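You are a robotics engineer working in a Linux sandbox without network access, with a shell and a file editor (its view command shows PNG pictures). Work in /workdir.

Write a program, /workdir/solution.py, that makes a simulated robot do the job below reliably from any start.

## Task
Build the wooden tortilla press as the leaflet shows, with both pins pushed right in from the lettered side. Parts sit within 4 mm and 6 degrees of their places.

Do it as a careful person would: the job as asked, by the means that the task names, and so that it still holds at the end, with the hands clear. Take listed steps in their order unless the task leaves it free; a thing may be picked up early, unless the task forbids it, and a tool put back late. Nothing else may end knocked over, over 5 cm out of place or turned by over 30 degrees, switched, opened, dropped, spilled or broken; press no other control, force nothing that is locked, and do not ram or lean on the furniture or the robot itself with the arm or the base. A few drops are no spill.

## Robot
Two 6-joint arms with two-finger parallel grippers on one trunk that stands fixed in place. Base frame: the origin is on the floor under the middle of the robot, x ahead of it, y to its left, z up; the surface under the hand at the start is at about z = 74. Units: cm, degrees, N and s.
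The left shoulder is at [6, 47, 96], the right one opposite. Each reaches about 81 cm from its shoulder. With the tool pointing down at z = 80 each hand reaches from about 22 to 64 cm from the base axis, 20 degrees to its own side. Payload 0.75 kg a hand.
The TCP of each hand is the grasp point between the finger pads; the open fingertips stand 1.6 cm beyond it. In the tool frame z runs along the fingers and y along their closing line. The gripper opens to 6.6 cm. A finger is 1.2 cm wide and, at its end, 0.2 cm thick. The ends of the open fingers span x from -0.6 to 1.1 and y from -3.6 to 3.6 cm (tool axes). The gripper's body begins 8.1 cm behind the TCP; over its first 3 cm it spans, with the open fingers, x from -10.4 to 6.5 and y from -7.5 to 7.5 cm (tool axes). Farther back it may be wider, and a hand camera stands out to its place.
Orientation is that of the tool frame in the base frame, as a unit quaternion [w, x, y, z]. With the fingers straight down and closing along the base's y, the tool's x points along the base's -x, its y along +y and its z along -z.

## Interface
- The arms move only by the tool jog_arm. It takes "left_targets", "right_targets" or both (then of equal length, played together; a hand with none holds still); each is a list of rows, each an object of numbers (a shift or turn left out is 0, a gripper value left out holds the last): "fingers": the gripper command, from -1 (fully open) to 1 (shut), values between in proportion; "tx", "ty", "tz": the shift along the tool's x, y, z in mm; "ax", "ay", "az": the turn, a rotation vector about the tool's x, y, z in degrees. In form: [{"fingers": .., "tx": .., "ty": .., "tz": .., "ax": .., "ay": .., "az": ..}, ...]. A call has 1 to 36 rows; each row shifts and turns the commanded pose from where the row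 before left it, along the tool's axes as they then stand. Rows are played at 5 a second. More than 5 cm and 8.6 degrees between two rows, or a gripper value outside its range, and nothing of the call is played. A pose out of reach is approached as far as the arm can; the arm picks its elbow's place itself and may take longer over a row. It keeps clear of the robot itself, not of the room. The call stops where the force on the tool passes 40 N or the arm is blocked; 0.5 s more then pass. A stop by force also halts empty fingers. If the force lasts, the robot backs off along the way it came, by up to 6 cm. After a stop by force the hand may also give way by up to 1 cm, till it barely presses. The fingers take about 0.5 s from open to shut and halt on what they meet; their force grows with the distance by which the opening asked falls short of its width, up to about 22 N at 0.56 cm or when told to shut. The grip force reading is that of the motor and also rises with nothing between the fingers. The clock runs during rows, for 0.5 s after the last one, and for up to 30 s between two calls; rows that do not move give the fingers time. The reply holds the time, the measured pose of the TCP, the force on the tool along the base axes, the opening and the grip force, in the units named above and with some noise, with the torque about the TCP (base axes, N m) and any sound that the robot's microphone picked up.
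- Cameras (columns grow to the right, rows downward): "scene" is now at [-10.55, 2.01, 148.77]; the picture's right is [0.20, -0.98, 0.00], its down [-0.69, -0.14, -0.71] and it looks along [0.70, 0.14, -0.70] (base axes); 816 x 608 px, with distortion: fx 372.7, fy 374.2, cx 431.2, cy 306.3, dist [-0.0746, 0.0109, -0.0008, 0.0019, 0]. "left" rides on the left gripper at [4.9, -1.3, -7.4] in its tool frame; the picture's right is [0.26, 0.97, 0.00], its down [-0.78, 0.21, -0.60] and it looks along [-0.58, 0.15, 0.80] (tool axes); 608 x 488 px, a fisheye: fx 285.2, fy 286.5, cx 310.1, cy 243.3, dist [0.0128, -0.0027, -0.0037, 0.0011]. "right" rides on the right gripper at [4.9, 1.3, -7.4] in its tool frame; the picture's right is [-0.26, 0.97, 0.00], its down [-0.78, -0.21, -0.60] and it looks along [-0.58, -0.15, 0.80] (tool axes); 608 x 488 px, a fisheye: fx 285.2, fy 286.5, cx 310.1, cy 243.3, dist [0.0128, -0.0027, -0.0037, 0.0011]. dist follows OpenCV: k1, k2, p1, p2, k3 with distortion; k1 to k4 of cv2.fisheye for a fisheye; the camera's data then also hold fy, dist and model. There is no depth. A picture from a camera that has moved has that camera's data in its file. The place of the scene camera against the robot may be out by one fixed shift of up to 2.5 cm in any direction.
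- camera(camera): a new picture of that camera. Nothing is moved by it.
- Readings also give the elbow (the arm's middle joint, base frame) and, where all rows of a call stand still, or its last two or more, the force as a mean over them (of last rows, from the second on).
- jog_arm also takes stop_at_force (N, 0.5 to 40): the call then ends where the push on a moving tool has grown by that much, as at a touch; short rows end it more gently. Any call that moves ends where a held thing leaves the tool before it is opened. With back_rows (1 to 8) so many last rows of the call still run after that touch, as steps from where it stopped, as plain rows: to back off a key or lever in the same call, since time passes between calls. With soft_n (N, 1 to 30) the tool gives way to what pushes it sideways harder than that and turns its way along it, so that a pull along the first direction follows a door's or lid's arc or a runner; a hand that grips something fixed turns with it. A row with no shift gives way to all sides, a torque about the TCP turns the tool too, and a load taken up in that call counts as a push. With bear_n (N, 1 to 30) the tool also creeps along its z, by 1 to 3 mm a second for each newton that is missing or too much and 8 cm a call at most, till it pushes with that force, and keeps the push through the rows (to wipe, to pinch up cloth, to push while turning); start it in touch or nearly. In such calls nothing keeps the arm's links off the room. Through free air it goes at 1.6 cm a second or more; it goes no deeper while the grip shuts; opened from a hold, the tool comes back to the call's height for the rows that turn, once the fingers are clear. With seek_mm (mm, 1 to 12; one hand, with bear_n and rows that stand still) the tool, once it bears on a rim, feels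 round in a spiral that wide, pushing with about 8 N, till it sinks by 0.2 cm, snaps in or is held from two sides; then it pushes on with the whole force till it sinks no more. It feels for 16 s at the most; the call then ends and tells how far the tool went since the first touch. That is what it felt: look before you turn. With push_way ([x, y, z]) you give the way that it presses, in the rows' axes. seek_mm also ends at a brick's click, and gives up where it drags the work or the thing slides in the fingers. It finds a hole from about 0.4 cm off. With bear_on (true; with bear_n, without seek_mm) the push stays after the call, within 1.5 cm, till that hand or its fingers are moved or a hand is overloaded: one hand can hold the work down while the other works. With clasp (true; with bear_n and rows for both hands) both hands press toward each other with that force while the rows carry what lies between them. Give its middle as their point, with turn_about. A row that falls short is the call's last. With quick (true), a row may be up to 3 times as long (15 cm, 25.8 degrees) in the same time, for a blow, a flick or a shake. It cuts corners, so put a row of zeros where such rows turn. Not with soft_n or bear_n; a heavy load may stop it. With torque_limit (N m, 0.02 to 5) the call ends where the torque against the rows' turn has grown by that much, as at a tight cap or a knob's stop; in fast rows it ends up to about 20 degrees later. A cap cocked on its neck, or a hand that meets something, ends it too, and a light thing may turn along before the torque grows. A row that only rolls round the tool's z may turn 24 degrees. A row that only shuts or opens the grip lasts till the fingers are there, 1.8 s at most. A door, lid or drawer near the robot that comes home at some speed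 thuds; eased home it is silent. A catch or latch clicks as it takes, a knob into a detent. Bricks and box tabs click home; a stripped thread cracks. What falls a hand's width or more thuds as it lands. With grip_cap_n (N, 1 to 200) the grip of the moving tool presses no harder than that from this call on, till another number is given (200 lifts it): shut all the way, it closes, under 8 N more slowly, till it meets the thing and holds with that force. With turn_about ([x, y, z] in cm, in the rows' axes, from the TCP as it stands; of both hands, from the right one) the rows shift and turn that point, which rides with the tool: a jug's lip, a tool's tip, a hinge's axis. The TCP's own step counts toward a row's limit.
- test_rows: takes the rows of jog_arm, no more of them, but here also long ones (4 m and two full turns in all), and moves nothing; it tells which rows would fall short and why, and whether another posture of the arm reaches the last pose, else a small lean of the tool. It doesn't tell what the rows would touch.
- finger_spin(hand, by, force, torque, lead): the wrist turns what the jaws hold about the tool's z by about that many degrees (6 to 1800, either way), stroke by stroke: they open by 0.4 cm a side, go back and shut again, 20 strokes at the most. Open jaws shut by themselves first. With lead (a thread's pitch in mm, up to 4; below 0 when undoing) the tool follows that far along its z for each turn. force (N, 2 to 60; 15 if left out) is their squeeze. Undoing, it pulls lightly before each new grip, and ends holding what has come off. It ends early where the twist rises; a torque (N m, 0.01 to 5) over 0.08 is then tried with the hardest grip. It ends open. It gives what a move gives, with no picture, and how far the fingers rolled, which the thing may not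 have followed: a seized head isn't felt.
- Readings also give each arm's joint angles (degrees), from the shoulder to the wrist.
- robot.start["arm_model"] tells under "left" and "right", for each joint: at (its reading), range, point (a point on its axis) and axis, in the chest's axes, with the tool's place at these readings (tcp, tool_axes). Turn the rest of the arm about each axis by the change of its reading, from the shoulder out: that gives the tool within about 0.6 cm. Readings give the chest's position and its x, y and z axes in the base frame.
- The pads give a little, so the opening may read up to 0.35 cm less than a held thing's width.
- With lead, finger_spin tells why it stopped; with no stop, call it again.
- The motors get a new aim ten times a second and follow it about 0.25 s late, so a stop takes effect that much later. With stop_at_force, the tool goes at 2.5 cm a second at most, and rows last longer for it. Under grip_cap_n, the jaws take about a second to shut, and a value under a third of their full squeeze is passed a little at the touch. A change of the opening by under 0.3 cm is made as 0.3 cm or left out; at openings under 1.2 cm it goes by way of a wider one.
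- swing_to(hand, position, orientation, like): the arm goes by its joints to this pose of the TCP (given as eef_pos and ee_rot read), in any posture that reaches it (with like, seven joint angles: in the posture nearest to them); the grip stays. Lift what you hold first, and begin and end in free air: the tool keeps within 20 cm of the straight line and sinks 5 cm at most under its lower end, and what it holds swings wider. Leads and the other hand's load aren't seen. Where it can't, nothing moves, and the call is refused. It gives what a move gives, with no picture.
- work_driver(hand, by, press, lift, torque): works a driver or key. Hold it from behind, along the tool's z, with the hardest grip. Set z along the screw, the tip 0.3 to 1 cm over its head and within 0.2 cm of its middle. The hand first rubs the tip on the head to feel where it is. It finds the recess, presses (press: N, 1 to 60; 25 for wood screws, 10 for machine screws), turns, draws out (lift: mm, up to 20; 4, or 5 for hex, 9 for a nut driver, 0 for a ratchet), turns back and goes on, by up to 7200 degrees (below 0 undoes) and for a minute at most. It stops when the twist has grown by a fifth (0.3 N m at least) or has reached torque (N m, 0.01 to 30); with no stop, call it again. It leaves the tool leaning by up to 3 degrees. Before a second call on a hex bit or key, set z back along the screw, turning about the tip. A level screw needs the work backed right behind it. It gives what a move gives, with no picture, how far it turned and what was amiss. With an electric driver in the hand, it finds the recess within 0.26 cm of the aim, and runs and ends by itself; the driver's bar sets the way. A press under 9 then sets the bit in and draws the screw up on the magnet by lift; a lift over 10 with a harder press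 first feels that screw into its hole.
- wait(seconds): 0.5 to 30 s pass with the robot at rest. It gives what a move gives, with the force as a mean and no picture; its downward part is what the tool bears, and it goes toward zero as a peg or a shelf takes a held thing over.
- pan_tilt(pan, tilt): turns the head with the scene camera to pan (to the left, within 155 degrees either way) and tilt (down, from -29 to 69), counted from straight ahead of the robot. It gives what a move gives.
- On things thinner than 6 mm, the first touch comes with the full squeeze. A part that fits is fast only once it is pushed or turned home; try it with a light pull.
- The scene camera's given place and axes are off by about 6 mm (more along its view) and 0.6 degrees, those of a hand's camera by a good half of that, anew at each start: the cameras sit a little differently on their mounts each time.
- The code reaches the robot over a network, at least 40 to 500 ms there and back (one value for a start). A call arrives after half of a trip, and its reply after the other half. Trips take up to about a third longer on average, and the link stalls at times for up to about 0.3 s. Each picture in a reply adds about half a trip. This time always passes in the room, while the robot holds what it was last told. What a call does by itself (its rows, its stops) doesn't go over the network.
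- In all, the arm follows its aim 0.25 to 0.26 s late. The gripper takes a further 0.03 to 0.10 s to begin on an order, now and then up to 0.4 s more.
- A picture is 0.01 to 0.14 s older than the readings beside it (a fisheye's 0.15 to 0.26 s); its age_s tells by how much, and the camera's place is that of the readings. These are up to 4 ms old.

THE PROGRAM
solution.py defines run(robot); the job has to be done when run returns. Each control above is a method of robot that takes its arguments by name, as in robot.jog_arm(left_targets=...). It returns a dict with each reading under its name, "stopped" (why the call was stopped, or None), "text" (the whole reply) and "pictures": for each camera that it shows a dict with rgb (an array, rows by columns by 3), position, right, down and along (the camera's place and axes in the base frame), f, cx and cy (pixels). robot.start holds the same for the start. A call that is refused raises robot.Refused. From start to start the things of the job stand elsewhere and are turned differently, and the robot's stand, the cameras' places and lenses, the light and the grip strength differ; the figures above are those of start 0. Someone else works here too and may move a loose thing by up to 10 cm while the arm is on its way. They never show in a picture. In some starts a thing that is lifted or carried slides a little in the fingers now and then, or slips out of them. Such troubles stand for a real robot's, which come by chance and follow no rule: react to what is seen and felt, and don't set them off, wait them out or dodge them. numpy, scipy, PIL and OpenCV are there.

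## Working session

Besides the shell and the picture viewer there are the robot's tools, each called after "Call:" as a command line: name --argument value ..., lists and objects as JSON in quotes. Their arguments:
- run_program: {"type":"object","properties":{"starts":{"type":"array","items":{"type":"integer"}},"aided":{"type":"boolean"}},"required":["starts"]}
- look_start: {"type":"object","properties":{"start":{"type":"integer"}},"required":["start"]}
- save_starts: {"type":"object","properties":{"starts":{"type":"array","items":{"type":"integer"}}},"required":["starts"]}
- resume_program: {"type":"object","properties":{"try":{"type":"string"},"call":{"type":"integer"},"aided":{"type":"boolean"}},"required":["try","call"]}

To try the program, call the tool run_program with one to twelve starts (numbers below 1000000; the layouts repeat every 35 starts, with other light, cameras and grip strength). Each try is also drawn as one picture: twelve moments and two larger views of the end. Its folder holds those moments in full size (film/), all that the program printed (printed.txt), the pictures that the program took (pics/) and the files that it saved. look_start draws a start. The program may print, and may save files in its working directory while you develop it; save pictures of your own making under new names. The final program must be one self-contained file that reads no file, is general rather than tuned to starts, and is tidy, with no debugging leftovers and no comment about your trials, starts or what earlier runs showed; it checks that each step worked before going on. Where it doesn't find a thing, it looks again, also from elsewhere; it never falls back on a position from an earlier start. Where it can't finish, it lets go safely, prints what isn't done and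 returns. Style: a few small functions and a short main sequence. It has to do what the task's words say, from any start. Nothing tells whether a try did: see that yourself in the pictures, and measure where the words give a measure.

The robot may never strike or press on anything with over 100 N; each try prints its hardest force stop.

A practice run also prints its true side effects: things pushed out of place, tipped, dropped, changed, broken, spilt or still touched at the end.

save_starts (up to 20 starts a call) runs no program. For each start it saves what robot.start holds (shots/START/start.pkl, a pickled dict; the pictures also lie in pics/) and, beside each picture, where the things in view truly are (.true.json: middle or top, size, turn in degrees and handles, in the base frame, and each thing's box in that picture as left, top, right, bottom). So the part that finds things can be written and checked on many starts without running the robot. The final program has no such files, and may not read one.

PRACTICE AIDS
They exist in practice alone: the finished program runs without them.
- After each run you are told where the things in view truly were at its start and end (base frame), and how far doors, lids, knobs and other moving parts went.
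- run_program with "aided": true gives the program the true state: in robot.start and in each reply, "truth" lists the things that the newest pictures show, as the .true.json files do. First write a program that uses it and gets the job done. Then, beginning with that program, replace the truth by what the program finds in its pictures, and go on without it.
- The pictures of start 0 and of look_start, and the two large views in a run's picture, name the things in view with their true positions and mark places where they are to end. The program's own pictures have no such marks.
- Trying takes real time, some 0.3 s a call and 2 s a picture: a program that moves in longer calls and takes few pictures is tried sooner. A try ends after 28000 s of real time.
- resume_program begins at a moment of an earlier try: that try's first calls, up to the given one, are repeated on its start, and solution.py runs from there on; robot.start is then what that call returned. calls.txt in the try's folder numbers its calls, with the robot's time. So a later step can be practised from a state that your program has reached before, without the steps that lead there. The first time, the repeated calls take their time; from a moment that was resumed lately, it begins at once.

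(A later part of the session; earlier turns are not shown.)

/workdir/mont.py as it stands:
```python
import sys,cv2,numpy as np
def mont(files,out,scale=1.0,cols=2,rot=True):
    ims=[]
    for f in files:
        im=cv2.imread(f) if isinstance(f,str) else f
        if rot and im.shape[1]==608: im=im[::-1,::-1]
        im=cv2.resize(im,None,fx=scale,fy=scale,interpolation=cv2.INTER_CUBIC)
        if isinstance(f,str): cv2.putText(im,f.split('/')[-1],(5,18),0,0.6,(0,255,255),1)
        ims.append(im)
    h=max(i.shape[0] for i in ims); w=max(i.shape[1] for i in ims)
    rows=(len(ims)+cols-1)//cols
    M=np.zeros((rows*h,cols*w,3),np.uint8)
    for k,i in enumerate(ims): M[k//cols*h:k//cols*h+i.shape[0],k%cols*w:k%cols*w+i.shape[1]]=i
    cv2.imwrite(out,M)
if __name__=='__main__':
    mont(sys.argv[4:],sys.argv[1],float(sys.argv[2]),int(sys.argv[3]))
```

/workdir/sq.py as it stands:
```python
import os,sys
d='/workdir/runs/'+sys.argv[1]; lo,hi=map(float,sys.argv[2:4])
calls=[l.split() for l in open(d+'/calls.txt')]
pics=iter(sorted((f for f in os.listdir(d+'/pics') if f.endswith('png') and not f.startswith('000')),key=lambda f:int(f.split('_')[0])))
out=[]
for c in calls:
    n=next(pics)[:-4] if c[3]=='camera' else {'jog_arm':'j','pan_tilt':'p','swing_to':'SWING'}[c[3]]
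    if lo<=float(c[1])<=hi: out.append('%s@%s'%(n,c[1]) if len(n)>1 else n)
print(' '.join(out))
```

View /workdir/tmp/a.png

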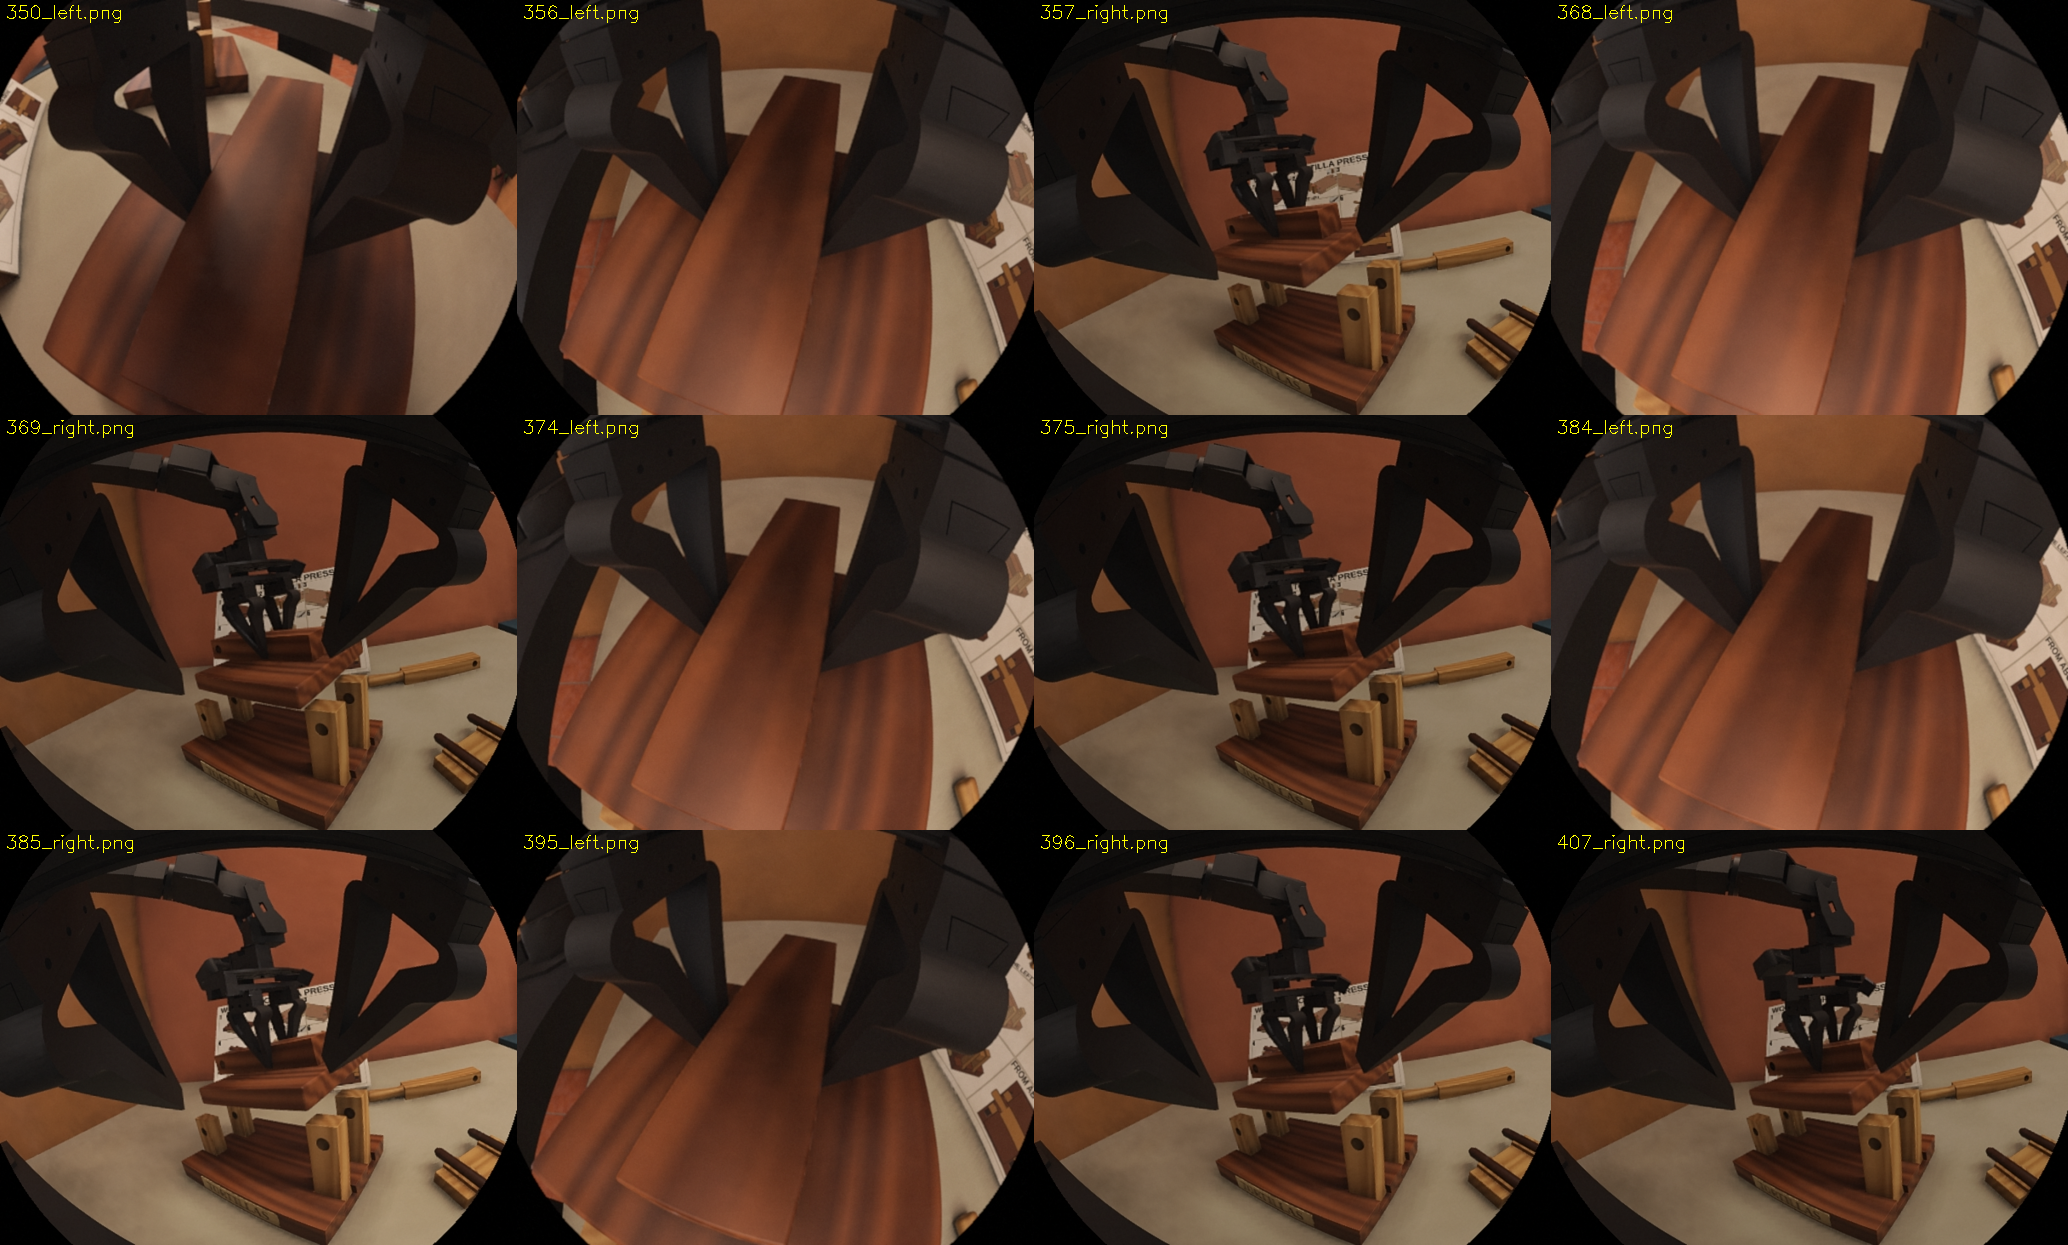

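View /workdir/tmp/b.png

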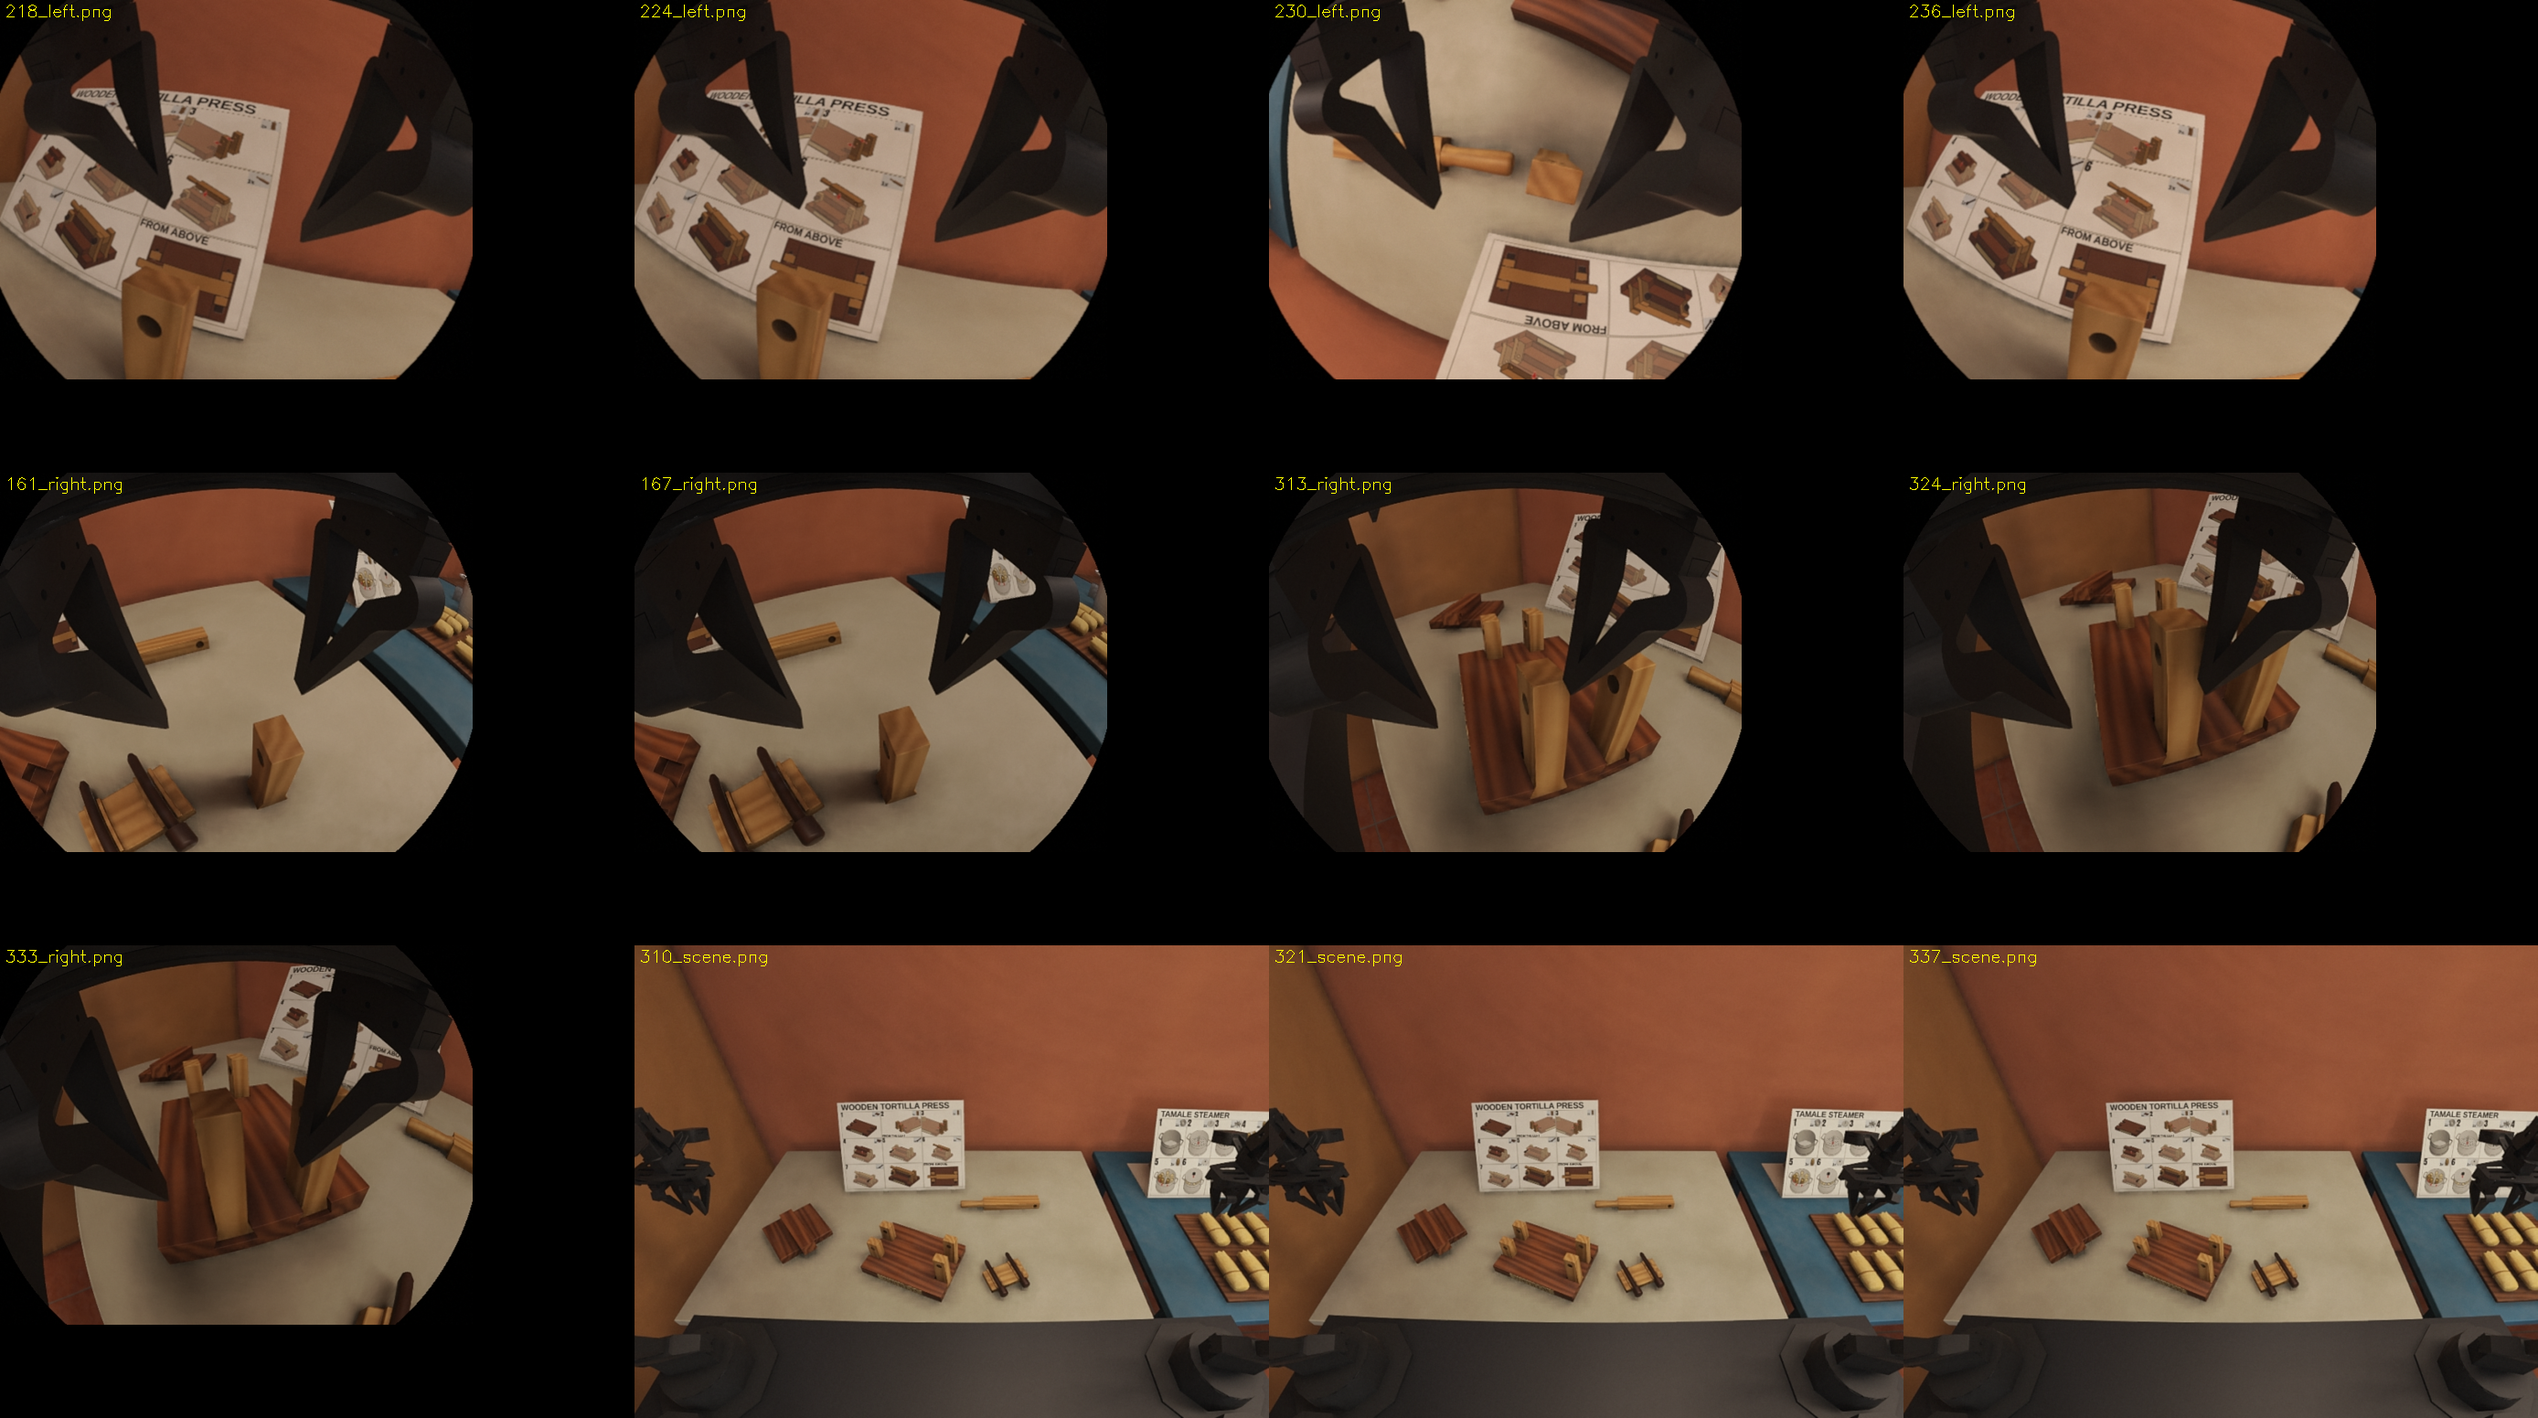

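```bash
cd /workdir && cp solution.py tmp/final_046.py && cat dbg.py build.py; ls tmp | head -50; nproc
```

```text
import numpy as np,cv2,pickle,os,sys,time
np.set_printoptions(precision=2,suppress=True,linewidth=200)
S=None; N=[0]; T0=time.time(); TRUTH=[]; NOW=[0.]; SAVE=True; REC=[]
def log(*a):
    with open('log.txt','a') as f: print('%6.1f'%NOW[0],*[('%.2f'%x if isinstance(x,(float,np.floating)) else x) for x in a],file=f)
def start(robot):
    global S
    S=type('S',(),sys._getframe(1).f_globals); os.makedirs('d',exist_ok=True)
def truth(r):
    global TRUTH,PREV
    PREV=TRUTH; TRUTH=r.get('truth') or []; return r
PREV=[]; TEXT=['']
def true_rel(world,things):
    # true middles in the true base's frame, less the believed ones' seats
    al=TRUTH+PREV; b=[t for t in al if 'base' in t['name']]
    if not b: return ''
    B=S.on_table(b[0]['centre'][0],b[0]['centre'][1],b[0]['yaw'])
    if B[:3,0]@world.base.pose()[:3,0]<0: B=B@S.about('z',180)
    out=[]
    for th in things:
        m=S.put(th.pose(),[th.shape.middle])[0]; c=[t for t in al if th.kind.split()[0] in t['name'] and 'rest' not in t['name']]
        if not c: continue
        t=min(c,key=lambda t:np.linalg.norm(m-t['centre']))
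        if np.linalg.norm(m-t['centre'])>2.5: continue
        p=S.put(np.linalg.inv(B),[t['centre']])[0]; q=S.put(np.linalg.inv(world.base.pose()),[m])[0]
        out.append('%s %.2f %.2f %.2f (e %.2f %.2f %.2f) y%.0f t%s'%(th.kind[:2],*p,*(q-p),(t['yaw']-S.heading(B)+45)%90-45,t['tilt']))
    return ' | '.join(out)
def true_pose(t):
    n=t['name']; x,y,z=t['centre']; T=S.on_table(x,y,t['yaw'])
    for k in('base','short','tall','plate','lever','leaflet','pin rest'):
        if k in n:
            T[2,3]=z-t['size'][2]/2
            if k=='plate': T=T@S.pose((1.7,0,0))
            if k=='leaflet': T=T@S.about('z',90)@S.pose((-9.65,0,0))
            return k+' post'*(k in('short','tall')),T
    if n=='wooden pin': T=T@S.about('z',90)@S.pose((-3.65,0,0)); T[2,3]=z; return 'pin',T
    return None,None
def seed(world,r,lying):
    for t in r['truth']:
        k,T=true_pose(t); free=[x for x in world.things if x.kind==k and x.anchor is None]
        if free: free[0].settle(T,lying(0.5,2))
def flush():
    if REC:
        v=REC.pop(); im=v.im
        if im.shape[1]==2*608: im=np.ascontiguousarray(im[::-1,::-1])
        for i,t in enumerate(v.notes): cv2.putText(im,t,(5,25+25*i),0,0.8,(0,255,255),2)
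        cv2.imwrite('d/%03d.jpg'%v.n,im,[1,88])
def view(v):
    flush(); v.n=N[0]; N[0]+=1; v.notes=['%d t=%.0f'%(v.n,NOW[0])]; REC.append(v)
    v.im=cv2.resize((255*(v.picture.data['rgb'][...,::-1]/255.)**0.7).astype(np.uint8),None,fx=2,fy=2,interpolation=cv2.INTER_CUBIC)
def dots(v,shape,T,others,col):
    for p in (v.picture.outline(shape,T,others)[0]+.5)*2-.5: cv2.circle(v.im,(int(p[0]*8),int(p[1]*8)),9,col,-1,cv2.LINE_AA,3)
def fitted(v,thing,T,error,cov,score,enough):
    o=v.others(thing); dots(v,thing.shape,T@S.pose6(error),o,(0,255,0) if score>=enough else (0,0,255))
    if score<enough: dots(v,thing.shape,T,o,(255,128,0))
    v.notes.append('%s %.2f'%(thing.kind,score))
    log('      pic',v.n,thing.kind,score,'n',len(v.picture.outline(thing.shape,T,o)[0]),'e',error,'sd',np.sqrt(np.diag(cov)))
    if SAVE: pickle.dump(dict(data=v.picture.data,table=v.picture.table_colour,kind=thing.kind,T=T,error=error,score=score,prior=sys._getframe(1).f_locals.get('prior'),
        others=[(next((k for k,s in S.SHAPES.items() if s is sh),None) or sh.corners[0][1]*-2,U) for sh,U in o]),open('d/%03d_%d.pkl'%(v.n,len(v.notes)-1),'wb')) if score<0.8 else None
    flush(); REC.append(v)
def moved(arm,r):
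    NOW[0]=r['time']; TEXT[0]=r['text']
    if r['stopped']: log('STOPPED',r['stopped'],r[arm.name+'_contact_force'])
    s=[l for l in r['text'].split('\n') if any(w in l for w in('sound','thud','click','heard','microphone'))]
    if s: log('SOUND',s)
    arm.force=np.array(r[arm.name+'_contact_force'])
def finish(world):
    flush()
    for a in world.arms: log(a.name,'offsets',world.belief.x[a.offsets],np.sqrt(np.diag(world.belief.P))[a.offsets],'bias',a.bias.ravel())
    log('real s',time.time()-T0)
def followed(arm,last,free):
    e=arm.q-last
    if abs(e).max()>6: log('    SHORT wanted',last,'at',S.six(S.forward(arm.side,last)@S.DOWN),TEXT[0][:900].replace('\n',' | '))
    if abs(e).max()>1.2 or np.linalg.norm(arm.force)>28: log('    lag',arm.name,e,'F',arm.force,'q',np.round(arm.q))
def state(ins):
    B=ins.base.pose(); a,b=ins.miss(); e=S.six(np.linalg.inv(ins.target(0))@ins.arm.load.pose())
    off=(S.put(ins.arm.load.pose(),ins.noses)-S.put(ins.target(0),ins.noses))[0]@B[:3,:3]
    g=[s.offset(S.HOLES[s.kind])[:2] for s in ins.seat.meets[:3]]
    if TRUTH: log('    true',true_rel(ins.arm.world,[ins.arm.load]+[s.part for s in ins.seat.meets[:3]]))
    log('    at',off,np.round(e[3:],1),'base',np.r_[B[:2,3],S.heading(B)],*g,'F',np.round(ins.arm.force))
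def inspected(world):
    log('INSPECT',*['%s %.2f'%(s.name.replace(' ','').replace('post',''),s.fault()) for s in world.seats if s.part])
    if TRUTH: log('    true',true_rel(world,world.seated()))
def seated(world,seat,goal):
    B=np.linalg.inv(world.base.pose()); T=B@seat.part.pose()
    log('SEATED',seat.name,T[:3,3]-goal[:3,3],np.round(S.six(np.linalg.inv(goal)@T)[3:],1),'base',np.r_[world.base.pose()[:2,3],S.heading(world.base.pose())])
    if TRUTH: log('    true',true_rel(world,[seat.part]+[s.part for s in seat.meets[:3]]))
def tapped(arm,end,thing):
    log('    at tap',(arm.pose()-end)[:3,3]@(thing.carrier or thing).pose()[:3,:3],'F',np.round(arm.force))
SEATED0=[]
def checkpoint(world):
    SEATED0.append(len(world.seated()))
    if os.path.exists('/workdir/tmp/stopafter') and SEATED0[-1]>SEATED0[0]: sys._getframe(1).f_globals['next_step']=lambda w:False
    r=world.robot; world.robot=None
    for a in world.arms: a.robot=None
    def plain(o):
        return {k:v for k,v in o.__dict__.items() if k not in('belief','world','shape','carrier','load','part','tools','cost','robot','meets')}
    obj=world.things+world.arms
    st=dict(x=world.belief.x,P=world.belief.P,things=[plain(t) for t in world.things],arms=[plain(a) for a in world.arms],
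        carriers=[None if t.carrier is None else obj.index(t.carrier) for t in world.things],parts=[None if s.part is None else obj.index(s.part) for s in world.seats],
        world={k:v for k,v in world.__dict__.items() if isinstance(v,(np.ndarray,float,int))})
    world.robot=r
    for a in world.arms: a.robot=r
    q=np.round(np.r_[world.arms[0].q,world.arms[1].q],2)
    os.makedirs('/workdir/tmp/ck',exist_ok=True); pickle.dump(st,open('/workdir/tmp/ck/%s_%.1f.pkl'%(os.getcwd().split('start')[-1],NOW[0]),'wb')); log('CHECKPOINT')
def restore(robot):
    import glob
    t=robot.start['time']
    if t<1: return None
    fs=glob.glob('/workdir/tmp/ck/%s_*.pkl'%os.getcwd().split('start')[-1])
    if not fs or os.path.exists('/workdir/tmp/fresh'):
        NOW[0]=t; r=robot.wait(seconds=0.5); r['pictures']={c:robot.camera(camera=c)['pictures'][c] for c in('left','right')}
        class Shim:
            start=r
        w=S.World(Shim); w.robot=robot
        for a in w.arms: a.robot=robot
        return w
    f=min(fs,key=lambda f:abs(float(f[:-4].split('_')[-1])-t)); st=pickle.load(open(f,'rb'))
    NOW[0]=t; log('restored',f)
    st0=robot.start; r=robot.wait(seconds=0.5); r['pictures']={c:robot.camera(camera=c)['pictures'][c] for c in('left','right')}
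    class Shim:
        start=r
    w=S.World(Shim); w.robot=robot; obj=w.things+w.arms
    for s in w.seats: s.pushes_left=8
    for o,d in zip(obj,st['things']+st['arms']): o.__dict__.update(d)
    if os.path.exists('/workdir/tmp/markdrop'):
        for t in w.things: t.dropped|=t.lost
    for a in w.arms: a.robot=robot; a.read(r)
    for t,c in zip(w.things,st['carriers']): t.carrier=None if c is None else obj[c]
    for s,p in zip(w.seats,st['parts']): s.part=None if p is None else obj[p]
    w.belief.x,w.belief.P=st['x'],st['P']; w.__dict__.update(st['world'])
    if os.path.exists('/workdir/tmp/reset'):
        w.base.settle(S.flat(w.base.pose()),S.lying(0.3,1))
        for s in w.seats:
            if s.part: s.part.settle(w.base.pose()@s.at,S.PLAY[s.kind],w.base)
    return w
def nearest_truth(kind,T):
    best=None
    for t in TRUTH:
        k,U=true_pose(t)
        if k==kind:
            m=S.SHAPES[k].middle; d=(S.put(T,[m])-S.put(U,[m]))[0]; a=S.heading(T)-S.heading(U); per=180 if k in('base','pin rest') or 'post' in k else 360
            r=np.r_[d,(a+per/2)%per-per/2]
            if best is None or np.linalg.norm(d)<np.linalg.norm(best[:3]): best=r
    return best
def found(view,thing,best):
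    best=[b[:2] for b in best]
    if not best: return log('  find',thing.kind,'nothing')
    best=sorted(best,key=lambda b:-b[0]); m=thing.shape.middle; p=lambda T:S.put(T,[m])[0]
    far=[b[0] for b in best if np.linalg.norm(p(b[1])-p(best[0][1]))>3]
    log('  find',thing.kind,best[0][0],'next',far[0] if far else 0.,'at',np.round(p(best[0][1]),1),'up %.1f'%best[0][1][2,2],'yaw %.0f'%S.heading(best[0][1]),'err',nearest_truth(thing.kind,best[0][1]))
DROPS=None; PENDING=[False]
def drop(arm,rows):
    # practice experiment: opens the fingers part way through a carry; tmp/drop holds "kind fraction" lines or "random"
    global DROPS
    if DROPS is None:
        DROPS={}; txt=open('/workdir/tmp/drop').read().strip() if os.path.exists('/workdir/tmp/drop') else ''
        if txt.startswith('random'):
            r=np.random.default_rng(int(os.getcwd().split('start')[-1])); ks=txt.split(',')[1:]
            DROPS={k:r.uniform(.55,.98) for k in ks}
        elif txt: DROPS={l.rsplit(' ',1)[0]:float(l.split()[-1]) for l in txt.split('\n')}
    fr=sys._getframe(3)
    if arm.load and arm.load.kind in DROPS and fr.f_code.co_name=='travel' and fr.f_back.f_code.co_name=='run':
        f=DROPS.pop(arm.load.kind); n=min(int(len(rows)*f),len(rows)-1); PENDING[0]=True; log('TESTDROP',arm.load.kind,f,n,len(rows))
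        return rows[:n]+[dict(rows[n],fingers=-0.9)]+rows[n+1:n+3]
    return rows
def dropped(arm):
    if PENDING[0]:
        PENDING[0]=False; arm.aim,arm.unsure=arm.q-arm.lag(arm.q),True; raise S.Trouble('test drop')
def dump(view,thing):
    w=view.world
    pickle.dump(dict(data=view.picture.data,table=view.picture.table_colour,eye=view.eye(),kind=thing.kind,T=thing.pose(),wtable=w.table,truth=TRUTH,
        screens=[(next((k for k,s in S.SHAPES.items() if s is sh),None) or sh.corners[0][1]*-2,U) for sh,U in view.screens],
        known=[(t.kind,t.pose()) for t in w.known()]),open('d/find_%03d_%s.pkl'%(view.n,thing.kind[:2]),'wb'))
_checkpoint=checkpoint; NCK=[0]
def checkpoint(world):
    NCK[0]+=1
    if os.path.exists('/workdir/tmp/maxsteps') and NCK[0]>int(open('/workdir/tmp/maxsteps').read()): sys._getframe(1).f_globals['next_step']=lambda w:False
    SEATED0.append(len(world.seated()))
    if os.path.exists('/workdir/tmp/stopafter') and SEATED0[-1]>SEATED0[0]: sys._getframe(1).f_globals['next_step']=lambda w:False
    _checkpoint(world)
import glob,re,sys
s=''.join(open(f).read() for f in sorted(glob.glob('/workdir/src/[a-z]_*.py')))
if 'final' in sys.argv:
    s=''.join(l for l in s.splitlines(True) if not l.rstrip().endswith('#D'))
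    s=s.replace('#F ','')
    s=re.sub(r'dbg\.truth\((.*?\))\)',r'\1',s)
    assert 'dbg' not in s
else:
    s=s.replace('import cv2\n','import os; os.environ["OMP_NUM_THREADS"]=os.environ["OPENBLAS_NUM_THREADS"]="1"; import sys; sys.path.insert(0,"/workdir"); import dbg\nimport cv2\n',1)
open('/workdir/solution.py','w').write(s); print(len(s.splitlines()),'lines')
027_1.pkl
028_1.pkl
029_1.pkl
030_1.pkl
032_1.pkl
034_1.pkl
036_1.pkl
038_1.pkl
040_1.pkl
__pycache__
a.png
all2.txt
all3.txt
all4.txt
all5.txt
b.png
bench_222.pkl
bench_223.pkl
bench_224.pkl
bench_225.pkl
bench_226.pkl
bench_228.pkl
bench_229.pkl
bench_230.pkl
bench_231.pkl
bench_232.pkl
bench_233.pkl
ck
d
devsol.py
e045.txt
final_046.py
label.pkl
layouts.pkl
log.txt
m243.png
n1.txt
n2.txt
p1.txt
p2.txt
rp
src_016
sv
t22_all.txt
t22_rand.txt
t54rows.pkl
tables.json
tables0.json
v.jpg
v1.jpg
2
```

```bash
cd /workdir && python3 sq.py 046_start254 0 1200 | sed 's/ j/./g' | fold -w 4000 | tail -c 2500; python3 sq.py 046_start254 0 150 | sed 's/ j/./g'
```

```text
9. 229_right@315.1. 231_right@317.2. 233_right@318.6... 238_right@323.2. p 241_scene@330.0.. 244_left@341.2. p 248_scene@351.4.. 251_left@360.6. 253_left@362.7..... 260_left@370.2.... 266_left@392.0 267_right@392.2.... 272_left@397.1 273_right@397.3. 275_left@398.8 276_right@398.9. 278_left@401.2 279_right@401.4.... 284_left@406.2 285_right@406.4. 287_left@407.9 288_right@408.1. 290_left@410.4 291_right@410.6.... 297_left@415.2 298_right@415.4. 300_left@417.6 301_right@417.8. 303_left@419.9 304_right@420.1. 306_left@422.0 307_right@422.2. 309_left@423.9 310_right@424.1. 312_left@425.7 313_right@425.8... 317_left@430.6 318_right@430.8.. p 323_scene@443.7.. 326_left@451.5. 328_left@453.4......... 338_left@465.2... 343_left@476.5 344_right@476.7.... 349_left@481.7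 350_right@481.8.... 355_left@486.4 356_right@486.6.... 361_left@491.2 362_right@491.4. 364_left@492.9 365_right@493.1. 368_left@495.4 369_right@495.6. 371_left@497.8 372_right@497.9. 374_left@500.0 375_right@500.2... 379_left@505.1 380_right@505.3.. p 384_scene@516.4.. 387_left@521.9......... 397_left@540.0. p 401_scene@545.7.. 404_left@551.0.......... 415_left@569.5.. 419_left@577.4.. 422_left@580.1... 426_right@591.7.. 429_right@598.0. p 432_scene@604.6.. 435_right@615.2............. 450_right@645.5. p 453_scene@651.3.. 456_right@657.9. 458_right@660.0........ 467_right@671.4... 471_right@683.4 472_left@683.5.... 478_right@688.6 479_left@688.8. 481_right@691.5 482_left@691.7. 484_right@693.7 485_left@693.8. 487_right@696.0 488_left@696.1. 490_right@698.3 491_left@698.5... 495_right@703.9 496_left@704.0.. SWING@717.0 p 501_scene@718.2.. 504_right@724.0. 506_right@726.1..... 512_right@733.8... 516_right@744.1 517_left@744.3... 521_right@748.1 522_left@748.3.... 527_right@752.8 528_left@753.0. 530_right@754.4 531_left@754.6. 534_right@756.9 535_left@757.1. 537_right@759.1 538_left@759.2.... 543_right@763.8 544_left@764.0.. 547_right@766.5 548_left@766.7. 550_right@769.2 551_left@769.3. 553_right@771.4 554_left@771.6.... 559_right@776.1 560_left@776.3.. 563_right@778.7 564_left@778.9. 566_right@781.1 567_left@781.3. 569_right@783.4 570_left@783.6. 572_right@785.6 573_left@785.8... 577_right@790.8 578_left@790.9.. p 583_scene@802.5.. 586_left@808.4......... 596_left@824.1. p 599_scene@830.1.. 602_right@836.6......... 612_right@854.4. p 615_scene@861.3.. 618_right@867.7.......... 629_right@886.1. p 632_scene@892.8.. 635_left@899.8.. 638_left@908.5... 642_right@919.6.. 645_right@926.0. p 648_scene@932.6
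j SWING@4.9. SWING@9.7 p 007_scene@11.0.. 011_left@26.3.. 015_left@31.5.. 019_left@36.3... 025_right@48.6.. 028_right@52.1.. 032_right@55.5. p 036_scene@62.5 p 039_scene@72.3.. 043_left@79.0.. 047_left@84.3.. 050_left@89.2... 056_right@101.5.. 059_right@105.0.. 063_right@108.4. p 067_scene@115.5.. 071_left@128.1. 073_left@130.2...... 082_left@138.9. 084_left@142.3.... 090_left@146.9..
```

```bash
cd /workdir && python3 build.py && P=runs/046_start254/pics; python3 mont.py tmp/a.png 0.85 4 $P/397_left.png $P/415_left.png $P/419_left.png $P/422_left.png $P/426_right.png $P/429_right.png $P/435_right.png $P/450_right.png $P/635_left.png $P/638_left.png $P/642_right.png $P/645_right.png
```

```text
1938 lines
```

Call:
run_program --starts '[249,254]' --aided true

```text
start 249: the program ran to its end; ended at 1014 s after 636 calls; force stops 0; side effects: none; picture: runs/047_start249/film.png
truly, at the start (base frame, cm): wooden press base middle [38.9, 19.3, 75.4], turned 89.0 degrees; short wooden post middle [29.6, 46.2, 77.6], turned 85.0 degrees; short wooden post middle [61.6, 21.8, 77.6], turned 21.0 degrees; tall wooden post middle [34.0, -24.7, 79.0], turned -1.0 degrees; tall wooden post middle [59.8, 4.8, 79.0], turned 89.0 degrees; wooden press plate middle [47.6, 50.1, 76.6], turned 44.0 degrees; wooden press lever middle [61.0, -12.0, 75.3], turned -87.0 degrees; wooden pin middle [33.0, -8.5, 76.2], turned -67.0 degrees; wooden pin middle [35.5, -14.4, 76.2], turned -67.0 degrees; pin rest middle [34.4, -11.5, 75.0], turned -67.0 degrees
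truly, at the end (base frame, cm): wooden press base middle [40.4, 12.1, 75.4], turned -109.0 degrees; short wooden post middle [46.5, 20.4, 78.9], turned 71.0 degrees; short wooden post middle [40.5, 22.4, 78.8], turned -109.0 degrees; tall wooden post middle [40.3, 1.7, 80.3], turned 72.0 degrees; tall wooden post middle [34.2, 3.7, 80.2], turned 71.0 degrees; wooden press plate middle [41.0, 13.7, 79.4], turned -109.0 degrees; wooden press lever middle [40.9, 13.5, 83.3], turned -108.0 degrees; wooden pin middle [43.0, 21.6, 80.4], turned -109.0 degrees; wooden pin middle [36.6, 2.9, 83.3], turned -108.0 degrees; husk tamale middle [33.0, -73.8, 76.8], turned -90.0 degrees; husk tamale middle [33.0, -81.6, 76.8], turned -90.0 degrees; husk tamale middle [47.8, -77.7, 76.8], turned -90.0 degrees; tamale board middle [40.5, -85.5, 74.6], turned -90.0 degrees; husk tamale middle [33.0, -89.4, 76.8], turned -90.0 degrees; husk tamale middle [47.8, -85.5, 76.8], turned -90.0 degrees
the base is not where it was
The press is built.

start 254: the program ran to its end; ended at 1054 s after 689 calls; force stops 0; side effects: none; picture: runs/047_start254/film.png
truly, at the start (base frame, cm): wooden press base middle [46.5, 8.0, 75.4], turned -90.0 degrees; short wooden post middle [52.4, 25.1, 77.6], turned 133.0 degrees; short wooden post middle [33.4, 39.1, 77.6], turned -124.0 degrees; tall wooden post middle [33.8, 2.3, 79.0], turned -30.0 degrees; tall wooden post middle [41.6, -26.9, 79.0], turned -139.0 degrees; wooden press plate middle [56.2, 45.3, 76.6], turned 22.0 degrees; wooden press lever middle [61.0, -13.5, 75.3], turned -80.0 degrees; wooden pin middle [34.0, -9.5, 76.2], turned -73.0 degrees; wooden pin middle [35.9, -15.7, 76.2], turned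 -73.0 degrees; pin rest middle [35.1, -12.7, 75.0], turned -73.0 degrees
truly, at the end (base frame, cm): wooden press base middle [47.4, 8.3, 75.4], turned -88.0 degrees; short wooden post middle [50.2, 18.2, 78.8], turned 92.0 degrees; short wooden post middle [43.9, 18.0, 78.8], turned -88.0 degrees; tall wooden post middle [51.2, -1.4, 80.3], turned 92.0 degrees; tall wooden post middle [44.7, -1.7, 80.2], turned -88.0 degrees; wooden press plate middle [47.3, 10.1, 79.4], turned -88.0 degrees; wooden press lever middle [47.4, 9.8, 83.3], turned -86.0 degrees; wooden pin middle [46.4, 18.1, 80.5], turned -88.0 degrees; wooden pin middle [47.3, -1.6, 83.3], turned -88.0 degrees; husk tamale middle [38.0, -78.8, 76.8], turned -90.0 degrees; husk tamale middle [38.0, -86.6, 76.8], turned -90.0 degrees
can't tell the lettered side
tall post 1 sticks
The press is built.
```

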